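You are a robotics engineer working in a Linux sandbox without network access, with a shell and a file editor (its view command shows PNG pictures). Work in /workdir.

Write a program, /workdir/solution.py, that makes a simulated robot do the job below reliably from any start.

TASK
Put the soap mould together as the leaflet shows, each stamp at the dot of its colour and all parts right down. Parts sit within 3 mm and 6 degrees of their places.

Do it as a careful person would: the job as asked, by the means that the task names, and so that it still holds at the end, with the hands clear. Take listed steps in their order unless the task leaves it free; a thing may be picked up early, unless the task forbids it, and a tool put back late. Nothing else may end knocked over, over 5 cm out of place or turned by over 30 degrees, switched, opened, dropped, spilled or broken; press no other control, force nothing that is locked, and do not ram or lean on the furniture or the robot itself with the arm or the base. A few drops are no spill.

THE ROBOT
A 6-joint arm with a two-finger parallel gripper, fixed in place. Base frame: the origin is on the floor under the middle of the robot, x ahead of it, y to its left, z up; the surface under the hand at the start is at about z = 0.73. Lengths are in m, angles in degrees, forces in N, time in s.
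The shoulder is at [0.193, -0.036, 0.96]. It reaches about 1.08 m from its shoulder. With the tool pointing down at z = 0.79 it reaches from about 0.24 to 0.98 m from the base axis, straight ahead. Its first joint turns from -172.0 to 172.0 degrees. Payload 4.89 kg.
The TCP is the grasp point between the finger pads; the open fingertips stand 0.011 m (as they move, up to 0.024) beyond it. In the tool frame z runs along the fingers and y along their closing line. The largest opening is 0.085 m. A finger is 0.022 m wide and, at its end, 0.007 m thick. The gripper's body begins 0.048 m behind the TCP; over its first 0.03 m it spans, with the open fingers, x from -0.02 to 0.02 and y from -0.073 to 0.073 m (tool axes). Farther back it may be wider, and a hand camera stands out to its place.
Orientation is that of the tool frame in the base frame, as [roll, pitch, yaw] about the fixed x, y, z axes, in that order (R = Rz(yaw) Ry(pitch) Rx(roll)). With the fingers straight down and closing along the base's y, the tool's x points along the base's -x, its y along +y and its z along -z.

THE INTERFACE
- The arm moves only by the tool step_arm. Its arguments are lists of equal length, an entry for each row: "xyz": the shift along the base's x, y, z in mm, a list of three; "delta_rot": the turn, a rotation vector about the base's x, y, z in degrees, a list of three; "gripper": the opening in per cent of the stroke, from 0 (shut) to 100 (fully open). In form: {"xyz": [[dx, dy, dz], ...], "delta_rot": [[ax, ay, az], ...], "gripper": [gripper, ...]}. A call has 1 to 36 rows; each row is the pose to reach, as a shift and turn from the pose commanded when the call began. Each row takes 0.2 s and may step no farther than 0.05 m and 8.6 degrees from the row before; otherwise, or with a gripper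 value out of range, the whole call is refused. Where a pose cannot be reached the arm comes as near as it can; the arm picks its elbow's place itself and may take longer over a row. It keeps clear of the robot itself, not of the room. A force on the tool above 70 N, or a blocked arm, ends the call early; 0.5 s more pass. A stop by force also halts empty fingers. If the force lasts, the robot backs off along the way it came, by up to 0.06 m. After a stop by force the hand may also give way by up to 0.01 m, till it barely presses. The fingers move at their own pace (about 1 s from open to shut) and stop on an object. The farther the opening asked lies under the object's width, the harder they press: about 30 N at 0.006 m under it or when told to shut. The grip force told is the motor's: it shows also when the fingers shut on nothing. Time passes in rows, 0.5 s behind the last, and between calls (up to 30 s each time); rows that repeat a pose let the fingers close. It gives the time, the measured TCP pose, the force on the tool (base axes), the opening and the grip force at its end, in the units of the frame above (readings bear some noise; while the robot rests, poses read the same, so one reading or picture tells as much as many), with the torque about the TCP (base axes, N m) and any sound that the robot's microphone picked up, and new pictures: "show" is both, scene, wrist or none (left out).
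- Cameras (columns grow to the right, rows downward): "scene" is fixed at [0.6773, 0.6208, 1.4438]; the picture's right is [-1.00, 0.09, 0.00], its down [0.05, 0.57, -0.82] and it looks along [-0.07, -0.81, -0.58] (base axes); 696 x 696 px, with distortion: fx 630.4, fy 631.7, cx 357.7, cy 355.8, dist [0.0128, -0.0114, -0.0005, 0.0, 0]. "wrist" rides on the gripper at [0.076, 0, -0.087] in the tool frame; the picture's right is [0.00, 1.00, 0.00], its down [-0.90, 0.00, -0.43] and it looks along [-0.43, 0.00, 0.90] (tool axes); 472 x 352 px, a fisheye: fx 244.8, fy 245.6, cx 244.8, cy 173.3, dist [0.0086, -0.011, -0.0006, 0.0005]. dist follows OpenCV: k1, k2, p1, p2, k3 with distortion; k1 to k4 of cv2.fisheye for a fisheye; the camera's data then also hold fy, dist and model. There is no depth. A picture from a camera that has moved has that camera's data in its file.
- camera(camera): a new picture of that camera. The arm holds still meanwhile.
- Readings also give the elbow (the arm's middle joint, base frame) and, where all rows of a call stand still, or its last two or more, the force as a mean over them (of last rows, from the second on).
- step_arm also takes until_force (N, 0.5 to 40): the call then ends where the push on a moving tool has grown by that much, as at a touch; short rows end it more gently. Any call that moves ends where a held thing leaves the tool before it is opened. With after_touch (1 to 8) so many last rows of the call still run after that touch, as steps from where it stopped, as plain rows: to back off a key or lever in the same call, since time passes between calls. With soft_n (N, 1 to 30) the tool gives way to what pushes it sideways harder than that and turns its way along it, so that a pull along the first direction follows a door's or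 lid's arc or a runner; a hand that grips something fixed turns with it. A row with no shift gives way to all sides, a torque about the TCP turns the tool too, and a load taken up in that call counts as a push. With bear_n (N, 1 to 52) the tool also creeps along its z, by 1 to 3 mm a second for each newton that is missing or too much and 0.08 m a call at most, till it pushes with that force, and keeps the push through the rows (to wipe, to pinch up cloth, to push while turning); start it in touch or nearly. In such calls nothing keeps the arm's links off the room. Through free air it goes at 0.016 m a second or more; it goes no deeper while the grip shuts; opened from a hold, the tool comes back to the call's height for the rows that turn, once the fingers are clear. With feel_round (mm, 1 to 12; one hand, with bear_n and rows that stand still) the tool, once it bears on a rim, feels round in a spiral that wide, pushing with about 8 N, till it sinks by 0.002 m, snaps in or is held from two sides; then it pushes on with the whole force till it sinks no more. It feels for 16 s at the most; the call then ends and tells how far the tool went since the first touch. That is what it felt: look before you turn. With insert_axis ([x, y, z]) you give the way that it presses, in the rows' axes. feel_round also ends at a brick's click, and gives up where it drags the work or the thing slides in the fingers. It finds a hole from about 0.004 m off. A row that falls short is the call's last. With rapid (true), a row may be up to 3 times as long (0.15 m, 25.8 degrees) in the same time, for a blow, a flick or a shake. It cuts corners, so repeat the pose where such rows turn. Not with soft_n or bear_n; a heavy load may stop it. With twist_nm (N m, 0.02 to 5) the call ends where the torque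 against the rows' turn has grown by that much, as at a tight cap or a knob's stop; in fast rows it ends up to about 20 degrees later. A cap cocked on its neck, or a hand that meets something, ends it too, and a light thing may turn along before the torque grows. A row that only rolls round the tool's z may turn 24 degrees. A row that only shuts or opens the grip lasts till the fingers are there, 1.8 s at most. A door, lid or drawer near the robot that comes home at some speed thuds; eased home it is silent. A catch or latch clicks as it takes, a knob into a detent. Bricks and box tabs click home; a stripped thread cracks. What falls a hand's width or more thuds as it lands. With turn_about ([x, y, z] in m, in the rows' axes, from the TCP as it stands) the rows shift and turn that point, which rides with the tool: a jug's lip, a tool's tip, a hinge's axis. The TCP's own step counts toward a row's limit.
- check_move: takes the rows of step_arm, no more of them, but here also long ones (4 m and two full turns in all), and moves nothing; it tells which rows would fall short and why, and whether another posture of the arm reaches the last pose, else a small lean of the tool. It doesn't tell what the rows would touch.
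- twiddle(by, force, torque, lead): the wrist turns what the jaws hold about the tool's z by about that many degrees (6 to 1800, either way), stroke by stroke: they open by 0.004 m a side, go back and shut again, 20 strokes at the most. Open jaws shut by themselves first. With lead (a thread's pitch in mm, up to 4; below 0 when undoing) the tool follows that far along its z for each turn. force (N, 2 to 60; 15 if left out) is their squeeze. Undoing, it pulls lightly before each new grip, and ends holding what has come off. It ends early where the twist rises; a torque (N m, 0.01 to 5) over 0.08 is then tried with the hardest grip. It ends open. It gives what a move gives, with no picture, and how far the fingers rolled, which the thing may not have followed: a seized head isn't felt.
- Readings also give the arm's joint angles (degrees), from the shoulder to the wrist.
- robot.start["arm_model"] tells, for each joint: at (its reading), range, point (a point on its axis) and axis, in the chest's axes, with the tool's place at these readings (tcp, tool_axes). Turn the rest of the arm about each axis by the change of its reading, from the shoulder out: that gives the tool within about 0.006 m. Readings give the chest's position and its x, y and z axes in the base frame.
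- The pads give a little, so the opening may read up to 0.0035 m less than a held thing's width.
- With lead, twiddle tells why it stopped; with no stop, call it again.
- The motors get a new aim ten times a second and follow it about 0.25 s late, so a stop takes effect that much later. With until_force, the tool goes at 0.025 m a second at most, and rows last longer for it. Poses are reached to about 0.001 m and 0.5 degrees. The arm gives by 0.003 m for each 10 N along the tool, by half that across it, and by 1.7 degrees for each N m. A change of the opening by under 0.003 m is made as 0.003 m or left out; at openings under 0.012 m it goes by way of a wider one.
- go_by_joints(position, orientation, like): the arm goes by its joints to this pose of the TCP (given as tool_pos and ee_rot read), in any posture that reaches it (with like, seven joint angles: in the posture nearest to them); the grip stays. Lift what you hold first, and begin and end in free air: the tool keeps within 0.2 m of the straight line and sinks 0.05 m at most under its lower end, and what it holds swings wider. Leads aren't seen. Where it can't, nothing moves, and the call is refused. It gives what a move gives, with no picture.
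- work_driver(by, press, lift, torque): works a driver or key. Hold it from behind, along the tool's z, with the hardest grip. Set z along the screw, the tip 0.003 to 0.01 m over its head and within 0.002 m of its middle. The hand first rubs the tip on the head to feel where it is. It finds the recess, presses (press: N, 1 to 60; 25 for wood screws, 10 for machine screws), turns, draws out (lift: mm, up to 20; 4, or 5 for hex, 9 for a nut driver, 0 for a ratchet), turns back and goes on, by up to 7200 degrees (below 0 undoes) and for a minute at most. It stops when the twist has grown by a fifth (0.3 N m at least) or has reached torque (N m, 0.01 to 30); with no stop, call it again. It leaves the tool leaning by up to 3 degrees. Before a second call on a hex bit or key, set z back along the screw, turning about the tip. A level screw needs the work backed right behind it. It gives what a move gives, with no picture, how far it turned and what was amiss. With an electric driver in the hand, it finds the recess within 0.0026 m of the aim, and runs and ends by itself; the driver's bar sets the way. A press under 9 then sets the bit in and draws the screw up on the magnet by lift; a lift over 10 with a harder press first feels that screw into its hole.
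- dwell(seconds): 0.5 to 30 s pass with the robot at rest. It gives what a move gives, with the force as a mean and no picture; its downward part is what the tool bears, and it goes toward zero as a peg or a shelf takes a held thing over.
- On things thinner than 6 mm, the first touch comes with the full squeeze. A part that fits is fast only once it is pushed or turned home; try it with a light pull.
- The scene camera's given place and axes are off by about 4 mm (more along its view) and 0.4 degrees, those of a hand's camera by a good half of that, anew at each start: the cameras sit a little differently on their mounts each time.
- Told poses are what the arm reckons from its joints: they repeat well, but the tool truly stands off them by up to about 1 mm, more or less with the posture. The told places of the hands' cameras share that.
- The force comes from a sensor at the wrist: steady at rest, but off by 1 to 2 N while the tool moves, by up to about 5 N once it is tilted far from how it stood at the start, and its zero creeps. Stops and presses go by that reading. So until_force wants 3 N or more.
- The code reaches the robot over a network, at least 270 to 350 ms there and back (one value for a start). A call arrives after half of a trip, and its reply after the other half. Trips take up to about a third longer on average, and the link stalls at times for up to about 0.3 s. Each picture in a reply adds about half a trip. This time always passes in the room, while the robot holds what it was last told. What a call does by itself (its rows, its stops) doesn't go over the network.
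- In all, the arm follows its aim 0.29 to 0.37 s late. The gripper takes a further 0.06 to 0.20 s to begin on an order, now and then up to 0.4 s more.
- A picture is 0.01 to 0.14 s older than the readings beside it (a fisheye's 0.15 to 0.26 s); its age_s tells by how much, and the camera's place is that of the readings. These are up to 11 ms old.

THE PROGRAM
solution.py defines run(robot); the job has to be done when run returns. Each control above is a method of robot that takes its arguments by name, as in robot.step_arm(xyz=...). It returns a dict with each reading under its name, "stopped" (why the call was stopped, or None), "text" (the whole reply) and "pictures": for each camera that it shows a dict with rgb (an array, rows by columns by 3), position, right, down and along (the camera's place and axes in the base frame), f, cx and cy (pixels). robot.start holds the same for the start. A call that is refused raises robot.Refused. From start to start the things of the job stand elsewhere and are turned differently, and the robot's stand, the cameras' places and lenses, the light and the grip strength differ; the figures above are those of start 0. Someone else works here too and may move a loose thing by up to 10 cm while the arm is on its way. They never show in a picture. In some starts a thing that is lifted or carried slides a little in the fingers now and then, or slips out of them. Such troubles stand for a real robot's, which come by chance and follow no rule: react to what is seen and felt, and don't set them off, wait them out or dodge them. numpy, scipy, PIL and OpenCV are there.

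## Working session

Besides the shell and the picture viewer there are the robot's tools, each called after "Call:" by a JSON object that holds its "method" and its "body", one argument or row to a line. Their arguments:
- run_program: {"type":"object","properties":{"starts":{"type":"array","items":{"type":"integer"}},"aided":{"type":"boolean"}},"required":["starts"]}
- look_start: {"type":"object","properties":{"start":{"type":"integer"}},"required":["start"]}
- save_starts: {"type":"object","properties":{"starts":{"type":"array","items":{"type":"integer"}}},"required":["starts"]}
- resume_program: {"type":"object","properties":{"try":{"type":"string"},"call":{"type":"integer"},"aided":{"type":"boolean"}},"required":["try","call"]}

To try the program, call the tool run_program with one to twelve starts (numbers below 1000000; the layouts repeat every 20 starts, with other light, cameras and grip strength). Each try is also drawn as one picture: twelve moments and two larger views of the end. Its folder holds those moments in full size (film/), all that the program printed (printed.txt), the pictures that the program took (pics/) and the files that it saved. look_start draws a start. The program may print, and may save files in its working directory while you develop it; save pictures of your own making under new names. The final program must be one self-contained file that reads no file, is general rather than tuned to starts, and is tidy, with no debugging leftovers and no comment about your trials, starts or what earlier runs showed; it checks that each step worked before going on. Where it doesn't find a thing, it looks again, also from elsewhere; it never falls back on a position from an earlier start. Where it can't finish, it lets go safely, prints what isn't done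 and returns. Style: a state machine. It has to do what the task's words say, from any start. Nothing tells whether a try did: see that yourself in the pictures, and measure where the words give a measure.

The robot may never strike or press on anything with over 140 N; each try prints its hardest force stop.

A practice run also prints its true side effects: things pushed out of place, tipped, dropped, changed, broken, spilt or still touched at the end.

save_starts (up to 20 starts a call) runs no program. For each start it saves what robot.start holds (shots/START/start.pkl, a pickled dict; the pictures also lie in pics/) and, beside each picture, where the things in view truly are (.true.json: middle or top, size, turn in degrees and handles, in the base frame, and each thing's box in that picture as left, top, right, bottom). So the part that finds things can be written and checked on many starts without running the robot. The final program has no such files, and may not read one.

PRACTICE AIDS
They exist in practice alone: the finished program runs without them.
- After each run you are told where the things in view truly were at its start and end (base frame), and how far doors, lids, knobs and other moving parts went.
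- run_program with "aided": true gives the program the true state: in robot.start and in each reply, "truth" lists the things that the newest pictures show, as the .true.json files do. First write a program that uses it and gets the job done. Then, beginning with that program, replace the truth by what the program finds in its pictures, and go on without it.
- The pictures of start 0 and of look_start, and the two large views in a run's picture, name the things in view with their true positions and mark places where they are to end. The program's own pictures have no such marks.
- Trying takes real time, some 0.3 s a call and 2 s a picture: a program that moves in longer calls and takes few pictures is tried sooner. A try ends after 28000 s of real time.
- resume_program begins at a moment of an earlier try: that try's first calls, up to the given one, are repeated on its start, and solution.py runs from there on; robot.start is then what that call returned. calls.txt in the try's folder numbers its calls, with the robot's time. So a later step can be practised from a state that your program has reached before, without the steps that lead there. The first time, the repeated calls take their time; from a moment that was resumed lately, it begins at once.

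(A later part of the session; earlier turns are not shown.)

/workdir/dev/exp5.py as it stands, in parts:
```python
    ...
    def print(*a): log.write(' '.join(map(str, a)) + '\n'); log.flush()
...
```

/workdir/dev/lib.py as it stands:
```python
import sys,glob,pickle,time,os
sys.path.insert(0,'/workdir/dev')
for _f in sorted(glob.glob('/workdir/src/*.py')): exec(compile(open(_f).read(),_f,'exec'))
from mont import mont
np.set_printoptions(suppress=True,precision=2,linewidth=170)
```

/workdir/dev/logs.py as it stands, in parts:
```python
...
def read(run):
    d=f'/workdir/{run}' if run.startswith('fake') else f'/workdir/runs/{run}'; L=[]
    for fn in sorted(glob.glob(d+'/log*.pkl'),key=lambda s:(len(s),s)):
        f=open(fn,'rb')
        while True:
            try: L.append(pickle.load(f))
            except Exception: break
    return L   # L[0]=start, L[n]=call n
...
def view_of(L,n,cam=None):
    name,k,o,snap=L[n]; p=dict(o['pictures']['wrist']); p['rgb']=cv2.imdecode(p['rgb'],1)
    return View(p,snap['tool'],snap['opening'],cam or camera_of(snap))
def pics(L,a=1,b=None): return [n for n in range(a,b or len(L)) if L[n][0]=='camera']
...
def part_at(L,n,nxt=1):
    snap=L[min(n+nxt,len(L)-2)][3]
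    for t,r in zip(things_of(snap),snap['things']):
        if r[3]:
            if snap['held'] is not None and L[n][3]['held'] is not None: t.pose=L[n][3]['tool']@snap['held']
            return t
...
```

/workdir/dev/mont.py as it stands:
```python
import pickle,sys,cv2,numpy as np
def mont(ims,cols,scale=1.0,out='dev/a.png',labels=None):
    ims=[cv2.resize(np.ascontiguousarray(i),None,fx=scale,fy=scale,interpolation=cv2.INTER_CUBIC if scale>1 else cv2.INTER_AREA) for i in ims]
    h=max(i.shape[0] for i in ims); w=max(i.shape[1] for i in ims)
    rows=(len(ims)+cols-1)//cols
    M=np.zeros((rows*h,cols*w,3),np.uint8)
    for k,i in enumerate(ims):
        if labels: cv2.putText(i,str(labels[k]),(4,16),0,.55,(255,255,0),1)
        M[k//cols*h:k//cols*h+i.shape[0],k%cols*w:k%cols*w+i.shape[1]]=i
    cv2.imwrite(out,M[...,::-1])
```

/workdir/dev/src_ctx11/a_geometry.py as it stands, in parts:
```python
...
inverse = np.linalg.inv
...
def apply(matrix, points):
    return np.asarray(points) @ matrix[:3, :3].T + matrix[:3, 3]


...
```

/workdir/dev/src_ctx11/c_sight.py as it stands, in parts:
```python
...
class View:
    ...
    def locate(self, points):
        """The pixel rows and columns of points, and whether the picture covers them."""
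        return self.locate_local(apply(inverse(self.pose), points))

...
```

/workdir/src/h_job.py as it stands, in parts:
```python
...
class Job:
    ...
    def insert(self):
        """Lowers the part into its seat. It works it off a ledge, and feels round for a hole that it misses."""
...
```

```bash
cd /workdir && cat > dev/t_near.py <<'E'
exec(open('/workdir/dev/logs.py').read())
L=read('028_start132')
for n in pics(L):
    if L[n][3]['state']=='pick':
        p=part_at(L,n,0); v=view_of(L,n)
        print(n,p.name,round(v.locate(apply(p.pose,p.shape.skin[::7]))[2].mean(),2), apply(inverse(p.pose),L[n][3]['tool'][:3,3]).round())
E
python3 dev/t_near.py; cat src/g_plan.py
```

```text
# ---------------------------------------------------------------- room to move

AMPLE = 25.0        # gaps are not told apart beyond this
APPROACH = 45.0     # the hand comes in and leaves along its fingers from this far
STAND_RADIUS, STAND_TOP = 240.0, 805.0      # the robot's own pedestal
SLANTS = (-32, -24, -16, -8, 8, 16, 24, 32)
OVERHEAD = 828.0    # what travels stays above this height, clear of all that stands on the table


def box_gaps(poses, own, other):
    """The least gap between boxes at each pose and other boxes, along the best separating axis."""
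    turns, axes = poses[:, :3, :3], np.broadcast_to(np.eye(3), (len(poses), 3, 3))
    crossed = np.cross(axes[:, :, None], transposed(turns)[:, None]).reshape(-1, 9, 3)
    axes = transposed(np.concatenate([axes, transposed(turns), unit(crossed + 1e-6)], 1))
    apart = (apply_each(poses, own.mean(1)) @ axes)[:, :, None] - (other.mean(1) @ axes)[:, None]
    spans = ((np.ptp(own, axis=1) @ abs(transposed(turns) @ axes))[:, :, None]
             + (np.ptp(other, axis=1) @ abs(axes))[:, None])
    return (abs(apart) - spans / 2).max(3).min((1, 2))


def ball_gaps(centres, radii, boxes):
    """The least gap between each row of balls and the boxes."""
    outside = np.maximum(abs(centres[:, :, None] - boxes.mean(1)) - np.ptp(boxes, axis=1) / 2, 0)
    return (np.linalg.norm(outside, axis=3).min(2) - radii).min(1)


class Space:
    """The room that the table, the tall things behind it and the things on it leave."""

    def __init__(self, model, table, things):
        self.model, self.table, self.things = model, table, things

    def _tall_gap(self, points, radii=0.0):
        return (self.table.read(self.table.room, points) - radii - 15).min(1) if self.table else AMPLE

    def thing_gaps(self, poses, boxes):
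        points = apply_each(poses, corners(boxes))
        low, high, gaps = points.min(1) - AMPLE, points.max(1) + AMPLE, np.full(len(poses), AMPLE)
        for thing in self.things:
            extent = apply(thing.pose, corners(thing.shape.bounds))
            near = np.flatnonzero(np.all((low < extent.max(0)) & (high > extent.min(0)), 1))
            for rows in np.array_split(near, len(near) // 500 + 1):
                gaps[rows] = np.minimum(gaps[rows],
                                        box_gaps(inverse(thing.pose) @ poses[rows], boxes, thing.shape.solids))
        return np.minimum(gaps, self._tall_gap(points))

    def gaps(self, poses, boxes):
        return np.minimum(self.thing_gaps(poses, boxes), lowest(poses, boxes) - TABLE_Z)

    def arm_gaps(self, tools, load=None):
        """How far the wrist and forearm keep from everything at each pose; minus infinity where it is out of reach."""
        centres, radii = self.model.balls(tools)
        above = centres[..., 2] - radii
        off_stand = np.maximum(np.linalg.norm(centres[..., :2], axis=2) - radii - STAND_RADIUS, above - STAND_TOP)
        gaps = np.minimum(np.minimum(above - TABLE_Z, off_stand).min(1), self._tall_gap(centres, radii))
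        for thing in self.things:
            gaps = np.minimum(gaps, ball_gaps(apply(inverse(thing.pose), centres), radii, thing.shape.bounds[None]))
        if load:
            local = apply_each(inverse(tools @ load.pose), centres)
            gaps = np.minimum(gaps, ball_gaps(local, radii, load.shape.bounds[None]))
        return np.where(self.model.reaches(tools), gaps, -np.inf)

    def raised(self, tool, height, hand):
        """The pose raised to the height, and drawn in as far as the arm needs to reach it."""
        lift, inward = UP * max(height - tool[2, 3], 0), self.model.inward(tool)
        tries = np.array([moved(tool, lift + inward * d) for d in sorted(range(-90, 300, 15), key=abs)])
        top = tries[self.model.reaches(tries).argmax()]
        return self.inland(tool, top, hand) if hand.load and lift[2] > 20 else top

    def inland(self, tool, top, hand):
        """The top of a rise, shifted so that the load goes up at a slant, away from the table's edge."""
        ways = np.array([turn("z", bearing)[:3, 0] * share * min(top[2, 3] - tool[2, 3], 90)
                         for bearing in range(0, 360, 20) for share in (0.5, 1, 1.5)])
        centre = apply(top, hand.load.centre)
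        here, *there = self.table.read(self.table.inside, np.vstack([centre, centre + ways])).clip(max=150)
        gains = there - here - 0.3 * np.linalg.norm(ways, axis=1)
        margin = min(10, hand.least(self.gaps, tool[None])[0] - 1)
        for way in ways[np.argsort(-gains)[:np.sum(gains > 5)]]:
            path = np.array(straight(tool, moved(top, way), 8))
            if hand.least(self.gaps, path).min() > margin and self.arm_gaps(path, hand.load).min() > 10:
                return path[-1]
        return top

    def route(self, start, end, hand):
        """A free way between two poses, as low and direct as can be, or None."""
        ends = np.array([start, end])
        margin = min(10, hand.least(self.gaps, ends).min() - 1)
        at_ends = self.arm_gaps(ends, hand.load) - 8
        arm_margin = np.clip(at_ends.min(), -12, 5)
        swing = self.model.swing(start, end)
        overhead = OVERHEAD + np.max(swing[:, 2, 3] - hand.least(lowest, swing))
        nearby = np.all(np.array(gap_between(start, end)) < (50, 20))
        ways = [(overhead + extra, bow) for extra in (0, 50, 130, 240) for bow in (0, 70, 150, 250)]
        for height, bow in [(0, 0)] * int(nearby) + ways:
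            up, over = (self.raised(tool, height, hand) for tool in ends)
            path = np.array([*straight(start, up, 15), *self.model.swing(up, over, bow), *straight(over, end, 15)])
            gaps = self.arm_gaps(path, hand.load)
            leaving = np.arange(len(path)) < np.argmax(gaps > arm_margin)   # it may begin where it would not go
            beyond = np.linalg.norm(path[:, :3, 3] - start[:3, 3], axis=1) > 30
            if (np.all((gaps >= np.where(leaving, at_ends[0], arm_margin))[beyond])
                    and hand.least(self.gaps, path).min() > margin):
                return path
        if DEBUG: print('   route', start[:3, 3], end[:3, 3], margin, hand.least(self.gaps, path).min(), len(path), hand.least(self.gaps, path).argmin(), np.flatnonzero(~self.model.reaches(path))[[0, -1] if not self.model.reaches(path).all() else []], np.flatnonzero(self.arm_gaps(path, hand.load) <= arm_margin)[:3], np.degrees(self.model.solve(ends)[0]).round().ravel())
        return None


# ---------------------------------------------------------------- grasps

@dataclass
class Grasps:
    """Tool poses in a part's frame that pinch one width of it, with what each costs."""
    tools: np.ndarray
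    costs: np.ndarray
    width: float
    opening: float
    slant: float = 0.0      # degrees by which the pads are not parallel to the part's faces

    def only(self, rows, extra=0.0):
        return replace(self, tools=self.tools[rows], costs=(self.costs + extra)[rows])

    def shortlist(self):
        """For each direction of the hand the best few, and the best of each shallower depth."""
        ranked, kept = self.only(np.argsort(self.costs)), []
        groups = np.unique(ranked.tools[:, :3, :3].reshape(-1, 9).round(2), axis=0, return_inverse=True)[1].ravel()
        depths = np.round(np.sum(ranked.tools[:, :3, 3] * ranked.tools[:, :3, 2], 1) / 1.5)
        for rows in (np.flatnonzero(groups == group) for group in np.unique(groups)):
            levels, firsts = np.unique(depths[rows], return_index=True)
            kept += [*rows[:7], *rows[firsts[levels < depths[rows[0]]][-4:]]]
        return ranked.only(np.unique(kept))


def between_pads(width):
    """The middle between the pads where they bear on a part, in the tool frame."""
    return shift(z=tip_reach(width) - 8)


def pinches(block, axis):
    """Tool poses all round a block that close across one axis of it."""
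    size, axes = block[1] - block[0], np.roll(np.eye(3), 1 - axis, 0)
    steps = np.maximum(size / 10, 2)
    thin = (size < 5) & (np.arange(3) != axis)
    counts = np.where(thin | (np.arange(3) == axis), 0, (size / 2 + 4) // steps)
    tips = block.mean(0) + np.array(list(itertools.product(*(
        np.arange(-n, n + 1) * step for n, step in zip(counts, steps)))))
    turns = [pose(rotation=axes.T) @ turn("y", pitch) @ side @ shift(z=-tip_reach(size[axis]))
             for pitch in range(0, 360, 15) for side in HALF_TURNS]
    tools = np.array([moved(np.array(turns), tip) for tip in tips]).reshape(-1, 4, 4)
    for across in np.flatnonzero(thin):     # a finger's corner reaches just short of the far face
        reach = size[across] / 2 - 0.8 - 11 * abs(tools[:, across, 0])
        tools[:, across, 3] += np.sign(tools[:, across, 2].round(3)) * reach
    return tools


def grip_costs(shape, block, axis, tools):
    """What speaks against pinches: little pad on the block, pad far from the tips, a long lever."""
    width = np.ptp(block[:, axis])
    pad = grid(box(22, 0, (tip_reach(width) - 30, tip_reach(width))), 2)
    touching = True
    for side in (-width / 2, width / 2):
        points = apply_each(np.float32(tools), np.float32(pad + (0, side, 0)))
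        touching &= np.all((points > block[0]) & (points < block[1]) | (np.arange(3) == axis), 2)
    area = touching.sum(1) * 4.0
    middle = touching @ pad * 4 / np.maximum(area, 1)[:, None]
    lever = (apply_each(tools, middle[:, None])[:, 0] - shape.centre) * np.where(shape.size > 50, 1, 0.2)
    costs = (np.maximum(260 / np.maximum(area, 1) - 1, 0) * 0.9 + abs(middle[:, 0]) / 4
             + np.maximum(tip_reach(width) - middle[:, 2] - 9, 0) / 4
             + np.linalg.norm(lever, axis=1) * (0.02 + KINDS[shape].weight / 50))
    return np.where(area >= 8, costs, np.inf)


@functools.cache
def grasps_of(shape, slant=0):
    """Every way to pinch the shape with enough of the pads, the hand clear of it."""
    families = []
    for block, axis in KINDS[shape].grips:
        width = np.ptp(block[:, axis])
        opening = width + 16 + 0.6 * abs(slant)
        tools = pinches(block, axis) @ between_pads(width) @ turn("x", slant) @ inverse(between_pads(width))
        costs = grip_costs(shape, block, axis, tools)
        grasps = Grasps(tools, costs, width, min(opening, 85), slant).only(np.isfinite(costs))
        hand = hand_boxes(min(opening - 8, 85), approach=APPROACH)
        families.append(grasps.only(np.concatenate([
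            (box_gaps(some, hand[:4], shape.solids) > 3) & (box_gaps(some, hand[4:], shape.solids) > 3.9)
            for some in np.array_split(grasps.tools, 12)])))
    return families


def lean_of(tools):
    return np.degrees(np.arccos(np.clip(-tools[:, 2, 2], -1, 1)))


def strain(model, tools):
    """What speaks against tool poses: a lean of the hand, and joints near the ends of their travel."""
    joints, reached = model.solve(tools)
    spare = np.degrees(np.minimum(joints - model.limits[:, 0], model.limits[:, 1] - joints)).min(1)
    lean = lean_of(tools)
    return np.where(reached & (lean < 68), (lean / 35) ** 2 + np.maximum(12 - spare, 0) / 8, np.inf)


def hand_costs(space, tools, width, opening, rise):
    """What it costs to bring the hand to each pose, work the jaws and lift; infinite where it cannot."""
    model = space.model
    costs = strain(model, tools)
    rows = np.flatnonzero(np.isfinite(costs))
    before = tools[rows] @ shift(z=-APPROACH)
    overhead = np.any([model.reaches(moved(before, UP * 90 + model.inward(before) * d)) for d in (0, 60, 150)], 0)
    rows = rows[model.reaches(before) & overhead & model.reaches(moved(tools[rows], UP * rise))]
    gaps = space.gaps(tools[rows], hand_boxes(opening, width, APPROACH))
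    rows, gaps = rows[gaps > 0.6], gaps[gaps > 0.6]
    fine = np.minimum(space.arm_gaps(tools[rows]), space.arm_gaps(tools[rows] @ shift(z=-APPROACH))) > 10
    result = np.full(len(tools), np.inf)
    result[rows[fine]] = (costs[rows] + np.maximum(1 - gaps / 6, 0) ** 2 * 3)[fine]
    return result


@dataclass
class Move:
    """One transfer of a part: how it is taken, and where it goes. Without a seat it goes on the table."""
    cost: float
    grasp: np.ndarray
    width: float
    opening: float
    slant: float
    target: np.ndarray
    seat: Seat = None


class Planner:
    """Finds the next transfer on a part's way into one of the seats; without seats, the part is put aside."""

    def __init__(self, space, bed, seats, whim, random):
        self.space, self.bed, self.seats = space, bed, seats
        self.whim, self.random = whim, random

    def takes(self, part, slant=0):
        """The grasps that can take the part as it lies."""
        spins = KINDS[PIN].symmetries[:6] if part.shape is PIN else [STAND]
        rise = 40 if part.shape in (PIN, DIVIDER) and part.pose[2, 2] > 0.9 else 20
        found = []
        for family in grasps_of(part.shape, slant):
            tools = np.concatenate([spin @ family.tools for spin in spins])
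            costs = np.tile(family.costs, len(spins)) + self.whim * self.random.random(len(tools))
            level = abs((part.pose @ tools)[:, 2, 1]) < (0.3 if part.shape is PIN else 0.75)
            for opening, extra in ((family.opening, 0), (max(family.opening - 10, family.width + 6), 1.5)):
                grasps = Grasps(tools[level], costs[level] + extra, family.width, opening, slant)
                more = hand_costs(self.space, part.pose @ grasps.tools, grasps.width, opening, rise)
                found.append(grasps.only(np.isfinite(more), more))
                level[level] = ~(more < 1.5)
        return [grasps for grasps in found if len(grasps.costs)]

    def puts(self, families, targets, play, rise):
        """For each target pose the best move there, if there is one."""
        moves = [None] * len(targets)
        for grasps in families if len(targets) else ():
            grasps = grasps.shortlist()
            tools = (targets[:, None] @ grasps.tools).reshape(-1, 4, 4)
            costs = hand_costs(self.space, tools, grasps.width, min(grasps.width + play, 85), rise)
            for i, row in enumerate(costs.reshape(len(targets), -1) + grasps.costs):
                if row.min() < (moves[i].cost if moves[i] else np.inf):
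                    moves[i] = Move(row.min(), grasps.tools[row.argmin()], grasps.width, grasps.opening,
                                    grasps.slant, targets[i])
        return moves

    def into_seat(self, part, families):
        best, entry = None, KINDS[part.shape].entry
        if entry > 10:      # what goes in deep is best held from straight above
            families = [grasps.only(slice(None), lean_of(grasps.tools) / 9) for grasps in families]
        for seat in self.seats:
            for move in filter(None, self.puts(families, seat.poses(self.bed), 6, entry + 30)):
                joints = self.space.model.solve(np.array([part.pose, move.target]) @ move.grasp)[0]
                move.cost += abs(joints[1, 5] - joints[0, 5]) / 6 + abs(joints[1, 5]) / 10
                if best is None or move.cost < best.cost:
                    move.seat, best = seat, move
        return best

    def _spots(self, shape, stands):
        """Poses in which a part could be set down on the bare table, at the roomiest places within easy reach."""
        table = self.space.table
        points = table.points[::3, ::3][table.inside[::3, ::3] > 30]
        brink = max(abs(stand[2, :3]) @ shape.size for stand in stands) / 5     # what is tall keeps off the edge
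        room = np.minimum(table.read(table.room, points) - 60, table.read(table.inside, points) - brink).clip(max=110)
        for thing in self.space.things:
            local = apply(inverse(thing.pose), points + UP * 10)[:, None]
            room = np.minimum(room, ball_gaps(local, 0, thing.shape.bounds[None]))
        worth = room - abs(np.linalg.norm((points - self.space.model.base)[:, :2], axis=1) - 580) / 6
        lying = np.array([turn("z", heading(table.frame) + yaw) @ stand @ shift(*-shape.centre)
                          for stand in stands for yaw in range(0, 360, 30)])
        lying = moved(lying, -UP * lowest(lying, shape.solids)[:, None])
        spots = []
        while len(spots) < 3 and worth.max() > -20:
            point = points[worth.argmax()]
            targets = moved(lying, point)
            on_table = table.read(table.inside, apply_each(targets, corners(shape.bounds))).min(1) > 12
            targets = targets[on_table & (self.space.thing_gaps(targets, shape.solids) > 12)]
            worth[np.linalg.norm(points - point, axis=1) < (130 if len(targets) else 40)] = -np.inf
            spots += [targets] if len(targets) else []
        return np.concatenate(spots) if spots else lying[:0]

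    def _spot_cost(self, part):
        """What speaks against a part's place: it is far from the bed, or would reach over the edge if it fell flat."""
        table, thinnest = self.space.table, part.pose[:3, part.shape.size.argmin()]
        fallen = part.centre + np.linspace(-2, 2, 9)[:, None] * (part.centre[2] - TABLE_Z) * thinnest
        return np.linalg.norm(part.centre - self.bed.centre) / 400 + 1.5 * np.sum(table.read(table.inside, fallen) < 15)

    def onto_table(self, part, families, stands):
        """The moves that set the part down on the table, grouped by how it then stands, best first."""
        moves = [replace(move, cost=move.cost + self._spot_cost(part.at(move.target)))
                 for move in self.puts(families, self._spots(part.shape, stands), 16, 20) if move]
        groups = {}
        for move in sorted(moves, key=lambda move: move.cost):
            groups.setdefault(tuple(move.target[2, :3].round()), []).append(move)
        return list(groups.values())

    def onward(self, part, families, stops):
        """The best move that brings the part into a seat with just so many stops on the table."""
        if not stops or not families:
            return self.into_seat(part, families)
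        best = None
        for group in self.onto_table(part, families, KINDS[part.shape].stands):
            for move in group[:5 if stops == 1 else 1]:
                there = part.at(move.target)
                later = self.onward(there, self.takes(there), stops - 1)
                if later:
                    move.cost += later.cost + 3
                    best = move if best is None or move.cost < best.cost else best
        return best

    def plan(self, part, families=None, least_stops=0):
        """The best next move; more stops on the table are looked into only while the best is poor."""
        families = self.takes(part) if families is None else families
        if not self.seats:
            return self.anywhere(part, families)
        best = None
        for stops in range(least_stops, 3):
            move = self.onward(part, families, stops)
            if move and (best is None or move.cost < best.cost):
                best = move
            if best and best.cost < 7 + 9 * stops:
                break
        return best

    def fetch(self, part):
        """A slanted pinch that brings a part from where the jaws cannot get square to it, and leaves it as it lay."""
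        stand = max(KINDS[part.shape].stands, key=lambda stand: stand[2, :3] @ part.pose[2, :3])
        families = [grasps.only(slice(None), abs(slant) / 10) for slant in SLANTS for grasps in self.takes(part, slant)]
        for move in sum(self.onto_table(part, families, [stand]), [])[:4]:
            if later := self.plan(part.at(move.target)):
                return replace(move, cost=move.cost + later.cost + 5)
        return None

    def first_move(self, part):
        """The best move for a part that is not yet held, or None."""
        move = self.plan(part)
        fetch = None if move and move.cost < 16 else self.fetch(part)
        return min(filter(None, (move, fetch)), key=lambda move: move.cost, default=None)

    def shove(self, part):
        """Where the shut fingers begin and end a push that slides the part to where it can be gripped, or None."""
        space, table, skin = self.space, self.space.table, apply(part.pose, part.shape.skin)
        beside = Space(space.model, table, [*space.things, part])
        level = skin[:, 2].min() + min(0.4 * np.ptp(skin[:, 2]), 6)
        outward = np.cross(UP, space.model.inward(part.pose))
        leans = [from_twist(np.r_[0, 0, 0, outward * np.radians(lean)]) for lean in (0, 20, 35)]
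        best, least = None, np.inf
        for bearing in range(0, 360, 15):
            frame = shift(*part.centre[:2], level) @ turn("z", bearing)
            ways, local = np.linspace(0, 28, 8)[:, None] * frame[:3, 0], apply(inverse(frame), skin)
            gaps = space.thing_gaps(np.array([moved(part.pose, way + UP * 2) for way in ways]), part.shape.solids)
            if gaps.min() < min(gaps[0], 0) - 0.5 or table.read(table.inside, part.centre + ways[-1]) < 50:
                continue
            tips = np.array([(ahead.min() - 19, aside, 0) for aside in range(-60, 61, 2)
                             if len(ahead := local[abs(local[:, 1] - aside) < 7.5, 0])])
            hands = np.array([lean @ turn("z", bearing + spin) @ DOWN @ shift(z=-tip_reach(0))
                              for lean in leans for spin in (90, -90)])
            hands = moved(hands, -UP * lowest(hands, finger_boxes(0))[:, None])
            tools = np.concatenate([moved(hands, tip) for tip in apply(frame, tips)])
            costs = (hand_costs(beside, tools, 0, 0, 20) + np.repeat(abs(tips[:, 1]), len(hands)) / 20
                     + sum(hand_costs(space, moved(tools, frame[:3, 0] * far), 0, 0, 20) for far in (20, 40)))
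            if np.isfinite(costs.min()):
                after = [grasps.costs.min() for grasps in self.takes(part.at(moved(part.pose, ways[-1])))]
                cost = costs.min() + min(after, default=30) - 3 * min(gaps.min(), 2) + self.whim * self.random.random()
                if cost < least:
                    best, least = (tools[costs.argmin()], moved(tools[costs.argmin()], frame[:3, 0] * 40)), cost
        return best

    def anywhere(self, load, families):
        """A move that just puts a part on the table: so that it stands, or else turned as it is."""
        for stands in (KINDS[load.shape].stands, [pose(rotation=load.pose[:3, :3])]):
            if groups := self.onto_table(load, families, stands):
                return groups[0][0]
        return None


# ---------------------------------------------------------------- where to look from

class Outlooks:
    """Tool poses from which the camera sees given points; it picks them to complement each other."""
    LEANS = np.array([turn("z", toward) @ turn("y", lean) @ turn("z", spin) @ DOWN
                      for lean in (0, 14, 28, 42) for toward in range(0, 360, 45 if lean else 360)
                      for spin in range(0, 360, 30)])
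    NEED = np.array([1.0, 1.0, 0.7, 0.3, 0.1])

    def __init__(self, space, hand, sample, eye, points, aims, distance, random):
        ray = (self.LEANS @ eye)[:, :3, :3] @ unit(np.array([0, -0.29, 1]))
        tools = moved(self.LEANS, -(self.LEANS @ eye)[:, :3, 3] - distance * ray)
        tools = np.concatenate([moved(tools, aim) for aim in aims])
        tools = moved(tools, UP * np.maximum(OVERHEAD - 12 - hand.least(lowest, tools), 0)[:, None])
        tools = random.permutation(tools[np.isfinite(strain(space.model, tools))])[:900]
        self.tools = tools[(hand.least(space.gaps, tools) > 12) & (space.arm_gaps(tools, hand.load) > 10)]
        self.model, self.points = space.model, points
        eyes = self.tools @ eye
        rays = points - eyes[:, None, :3, 3]
        covered = sample.locate_local(rays @ eyes[:, :3, :3])[2]
        for thing in space.things if len(aims) == 1 else ():
            local = apply(inverse(thing.pose), np.broadcast_to(points, rays.shape).reshape(-1, 3))
            covered &= ~screened(local, local - rays.reshape(-1, 3) @ thing.pose[:3, :3],
                                 thing.shape.boxes).reshape(covered.shape)
        self.worth = covered * np.minimum(distance / np.linalg.norm(rays, axis=2), 1) ** 1.5
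        self.rays, self.novelty = unit(rays), np.ones(covered.shape)
        self.times_seen = np.zeros(len(points), int)

    def pick(self, start, spin=None):
        """The most telling pose still left, not too far from start; spin asks for an angle of the last joint."""
        joints = self.model.solve(self.tools)[0]
        far = abs(joints - self.model.solve(start)[0]) @ (0, 0, 0, 0.1, 0.1, 0.15)
        if spin is not None:
            far = (joints[:, 5] - np.radians(spin)) ** 2 * 4
        need = self.NEED[np.minimum(self.times_seen, len(self.NEED) - 1)]
        best = np.argmax((self.worth * self.novelty) @ need * np.exp(-far - strain(self.model, self.tools) / 4))
        seen = self.worth[best] > 0.3
        apart = np.linalg.norm(self.rays - self.rays[best], axis=2) / 0.7
        self.novelty = np.where(seen, np.minimum(self.novelty, apart), self.novelty)
        self.times_seen += seen
        return self.tools[best]
```

```bash
cd /workdir && ls runs/028_start132 | head -20; cat dev/hook.py; cat dev/exp5.py; cat dev/exp.sh; python3 - <<'E'
exec(open('/workdir/dev/logs.py').read())
L=read('028_start132'); print(len(L)); print(set(c[3]['state'] for c in L[1:] if len(c)==4))
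E
```

```text
calls.txt
film
film.png
log.txt
pics
printed.txt
solution.py


import resource, pickle, time, traceback
DEBUG = True
np.set_printoptions(suppress=True, precision=2, linewidth=170)
_print = print; _said = set()
_log = open('log.txt', 'w')
def print(*a):
    t = ' '.join(map(str, a)); _log.write(t + '\n'); _log.flush()
    if not t.startswith(' ') and (len(_said) < 6 or t.startswith(('end', 'The', 'Not'))) and t not in _said: _said.add(t); _print(t[:110])
class Spy:
    def __init__(s, robot):
        s.r = robot; s.start = robot.start; s.Refused = robot.Refused; s.f = open('log0.pkl', 'wb'); s.chunk = 0; s.n = 0; s.tabled = False; s.pics = 0; s.clock = 0
        pickle.dump(robot.start, s.f)
    def __getattr__(s, name):
        def call(**k):
            o = getattr(s.r, name)(**k); s.n += 1; c = dict(o); s.clock = o.get('clock', s.clock); j = s.job
            if o.get('pictures'):
                s.pics += 1
                c['pictures'] = {n: dict(p, rgb=cv2.imencode('.png', p['rgb'])[1]) for n, p in o['pictures'].items()}
            if j.table and not s.tabled: s.tabled = True; pickle.dump(j.table.__dict__, open('table.pkl', 'wb'))
            snap = dict(things=[(KINDS[t.shape].name, t.colour, t.pose.copy(), t is j.part) for t in j.mould + j.boards + j.loose], held=j.held and j.held.pose.copy(),
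                        mount=j.camera.mount, grey=j.camera.grey, state=s.state, tool=j.arm.tool, opening=j.arm.opening, move=j.move and (j.move.grasp, j.move.width, j.move.target, j.move.seat and j.seats.index(j.move.seat)))
            if s.f.tell() > 30e6: s.f.close(); s.chunk += 1; s.f = open(f'log{s.chunk}.pkl', 'wb')
            pickle.dump((name, k, c, snap), s.f); s.f.flush()
            return o
        return call
def run(robot):
    spy = Spy(robot); job = spy.job = Job(spy)
    def wrap(name):
        f = getattr(job, name)
        def g():
            spy.state = name
            if name == STOP or spy.clock > CAP: raise SystemExit
            print(' >', name, 'call', spy.n, 'pic', spy.pics, 't', round(spy.clock), 'cpu', round(time.process_time()), job.part.name if job.part else '')
            return f()
        g.__name__ = name; setattr(job, name, g)
    for name in STATES.split(): wrap(name)
    try: job.run()
    except SystemExit: pass
    except Exception: print(traceback.format_exc()[-150:]); _log.write(traceback.format_exc())
    print('end calls', spy.n, 'pics', spy.pics, 't', round(spy.clock), 'cpu', round(time.process_time()), 'loose', len(job.loose), 'setbacks', job.setbacks, 'MB', resource.getrusage(0).ru_maxrss // 1024)
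    pickle.dump(('end', {}, {}, dict(things=[(KINDS[t.shape].name, t.colour, t.pose.copy(), False) for t in job.mould + job.boards + job.loose])), spy.f); spy.f.close()
CAP = 2700
STATES = 'find_bed calibrate survey choose inspect make_way shove pick lift carry set_down line_up insert verify final_check refind_bed recover finish'
def run(robot):
    global print
    import builtins; say, log = builtins.print, open('log.txt', 'w')
    def print(*a): log.write(' '.join(map(str, a)) + '\n'); log.flush()
    job = restore(robot, '027_start132', 368); state = job.verify
    for i in range(110):
        print(' >', state.__name__, job.part.name if job.part else '')
        try: state = state()
        except Setback as e:
            print('SETBACK', e); say(str(e)[:90]); job.in_a_row += 1; job.misses += 1; state = e.then or job.recover
        if sum(t.shape is LONG_WALL for t in job.mould) == 2 and sum(t.shape is PIN for t in job.mould) == 4: break
#!/bin/bash
cat /workdir/src/*.py /workdir/dev/restore.py /workdir/dev/$1 > /workdir/solution.py; python3 -m py_compile /workdir/solution.py
0
set()
```

```bash
cd /workdir && cat dev/pm.py; ls runs/028_start132/pics | grep png | tr '\n' ' ' | cut -c1-2500; echo; sed -n 370,372p runs/028_start132/calls.txt | cut -c1-200; wc -l runs/028_start132/calls.txt
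```

```text
import sys,cv2,json,numpy as np
sys.path.insert(0,'dev')
from mont import mont
run=sys.argv[1]; calls=[int(a) for a in sys.argv[2:]]
import glob
cams=[int(l.split()[0]) for l in open(f'runs/{run}/calls.txt') if 'camera' in l]
files=sorted(glob.glob(f'runs/{run}/pics/*_wrist.png'),key=lambda f:int(f.split('/')[-1].split('_')[0]))[1:]
assert len(cams)==len(files),(len(cams),len(files))
F=dict(zip(cams,files))
calls=[cams[c] if c<0 else c for c in calls]
ims=[];labs=[]
for c in calls:
    f=F[c][:-4]
    ims.append(cv2.imread(f+'.png')[...,::-1]); j=json.load(open(f+'.json'))
    R=np.array([j['right'],j['down'],j['along']]).T
    E=np.array([[0,1,0],[-.9,0,-.43],[-.43,0,.9]]).T
    T=R@np.linalg.inv(E); p=np.array(j['position'])-T@[.076,0,-.087]
    print(c,np.round(p*1000),'z',np.round(T[:,2],2),'y',np.round(T[:,1],2))
    labs.append(c)
mont(ims,3,1.0,labels=labs)
417_wrist.png 420_wrist.png 422_wrist.png 424_wrist.png 426_wrist.png 428_wrist.png 431_wrist.png 433_wrist.png 435_wrist.png 437_wrist.png 439_wrist.png 441_wrist.png 443_wrist.png 445_wrist.png 447_wrist.png 449_wrist.png 451_wrist.png 453_wrist.png 456_wrist.png 458_wrist.png 460_wrist.png 462_wrist.png 464_wrist.png 466_wrist.png 468_wrist.png 475_wrist.png 477_wrist.png 481_wrist.png 484_wrist.png 492_wrist.png 494_wrist.png 497_wrist.png 499_wrist.png 501_wrist.png 503_wrist.png 505_wrist.png 507_wrist.png 509_wrist.png 511_wrist.png 513_wrist.png 515_wrist.png 517_wrist.png 520_wrist.png 522_wrist.png 524_wrist.png 529_wrist.png 533_wrist.png 535_wrist.png 537_wrist.png 539_wrist.png 541_wrist.png 544_wrist.png 546_wrist.png 548_wrist.png 550_wrist.png 552_wrist.png 554_wrist.png 556_wrist.png 558_wrist.png 560_wrist.png 562_wrist.png 564_wrist.png 570_wrist.png 574_wrist.png 576_wrist.png 578_wrist.png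 580_wrist.png 582_wrist.png 584_wrist.png 586_wrist.png 588_wrist.png 590_wrist.png 592_wrist.png 594_wrist.png 597_wrist.png 599_wrist.png 601_wrist.png 603_wrist.png 605_wrist.png 610_wrist.png 614_wrist.png 616_wrist.png 618_wrist.png 620_wrist.png 623_wrist.png 625_wrist.png 627_wrist.png 629_wrist.png 631_wrist.png 633_wrist.png 635_wrist.png 637_wrist.png 639_wrist.png 641_wrist.png 643_wrist.png 645_wrist.png 650_wrist.png 655_wrist.png 657_wrist.png 659_wrist.png 661_wrist.png 663_wrist.png 665_wrist.png 667_wrist.png 669_wrist.png 671_wrist.png 673_wrist.png 675_wrist.png 677_wrist.png 679_wrist.png 681_wrist.png 683_wrist.png 686_wrist.png 691_wrist.png 693_wrist.png 697_wrist.png 698_wrist.png 701_wrist.png 709_wrist.png 711_wrist.png 717_wrist.png 719_wrist.png 723_wrist.png 727_wrist.png 734_wrist.png 736_wrist.png 738_wrist.png 740_wrist.png 744_wrist.png 747_wrist.png 751_wrist.png 754_wrist.png 756_wrist.png 760_wrist.png 763_wrist.png 766_wrist.png 770_wrist.png 772_wrist.png 774_wrist.png 776_wrist.png 779_wrist.png 781_wrist.png 786_wrist.png 788_wrist.png 790_wrist.png 797_wrist.png 800_wrist.png 802_wrist.png 804_wrist.png 806_wrist.png 808_wrist.png 810_wrist.png 814_wrist.png 816_wrist.png 821_wrist.png 823_wrist.png 825_wrist.png 832_wrist.png 835_wrist.png 837_wrist.png 

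370 855.5 s step_arm
371 857.1 s step_arm
372 857.5 s camera
774 runs/028_start132/calls.txt
```

```bash
cd /workdir && python3 - <<'E'
import sys,cv2
sys.path.insert(0,'dev')
from mont import mont
ns=[529,570,610,650,691,693]
mont([cv2.imread(f'runs/028_start132/pics/{n}_wrist.png')[...,::-1] for n in ns],3,1.0,labels=ns)
E
```

```text
(no output)
```

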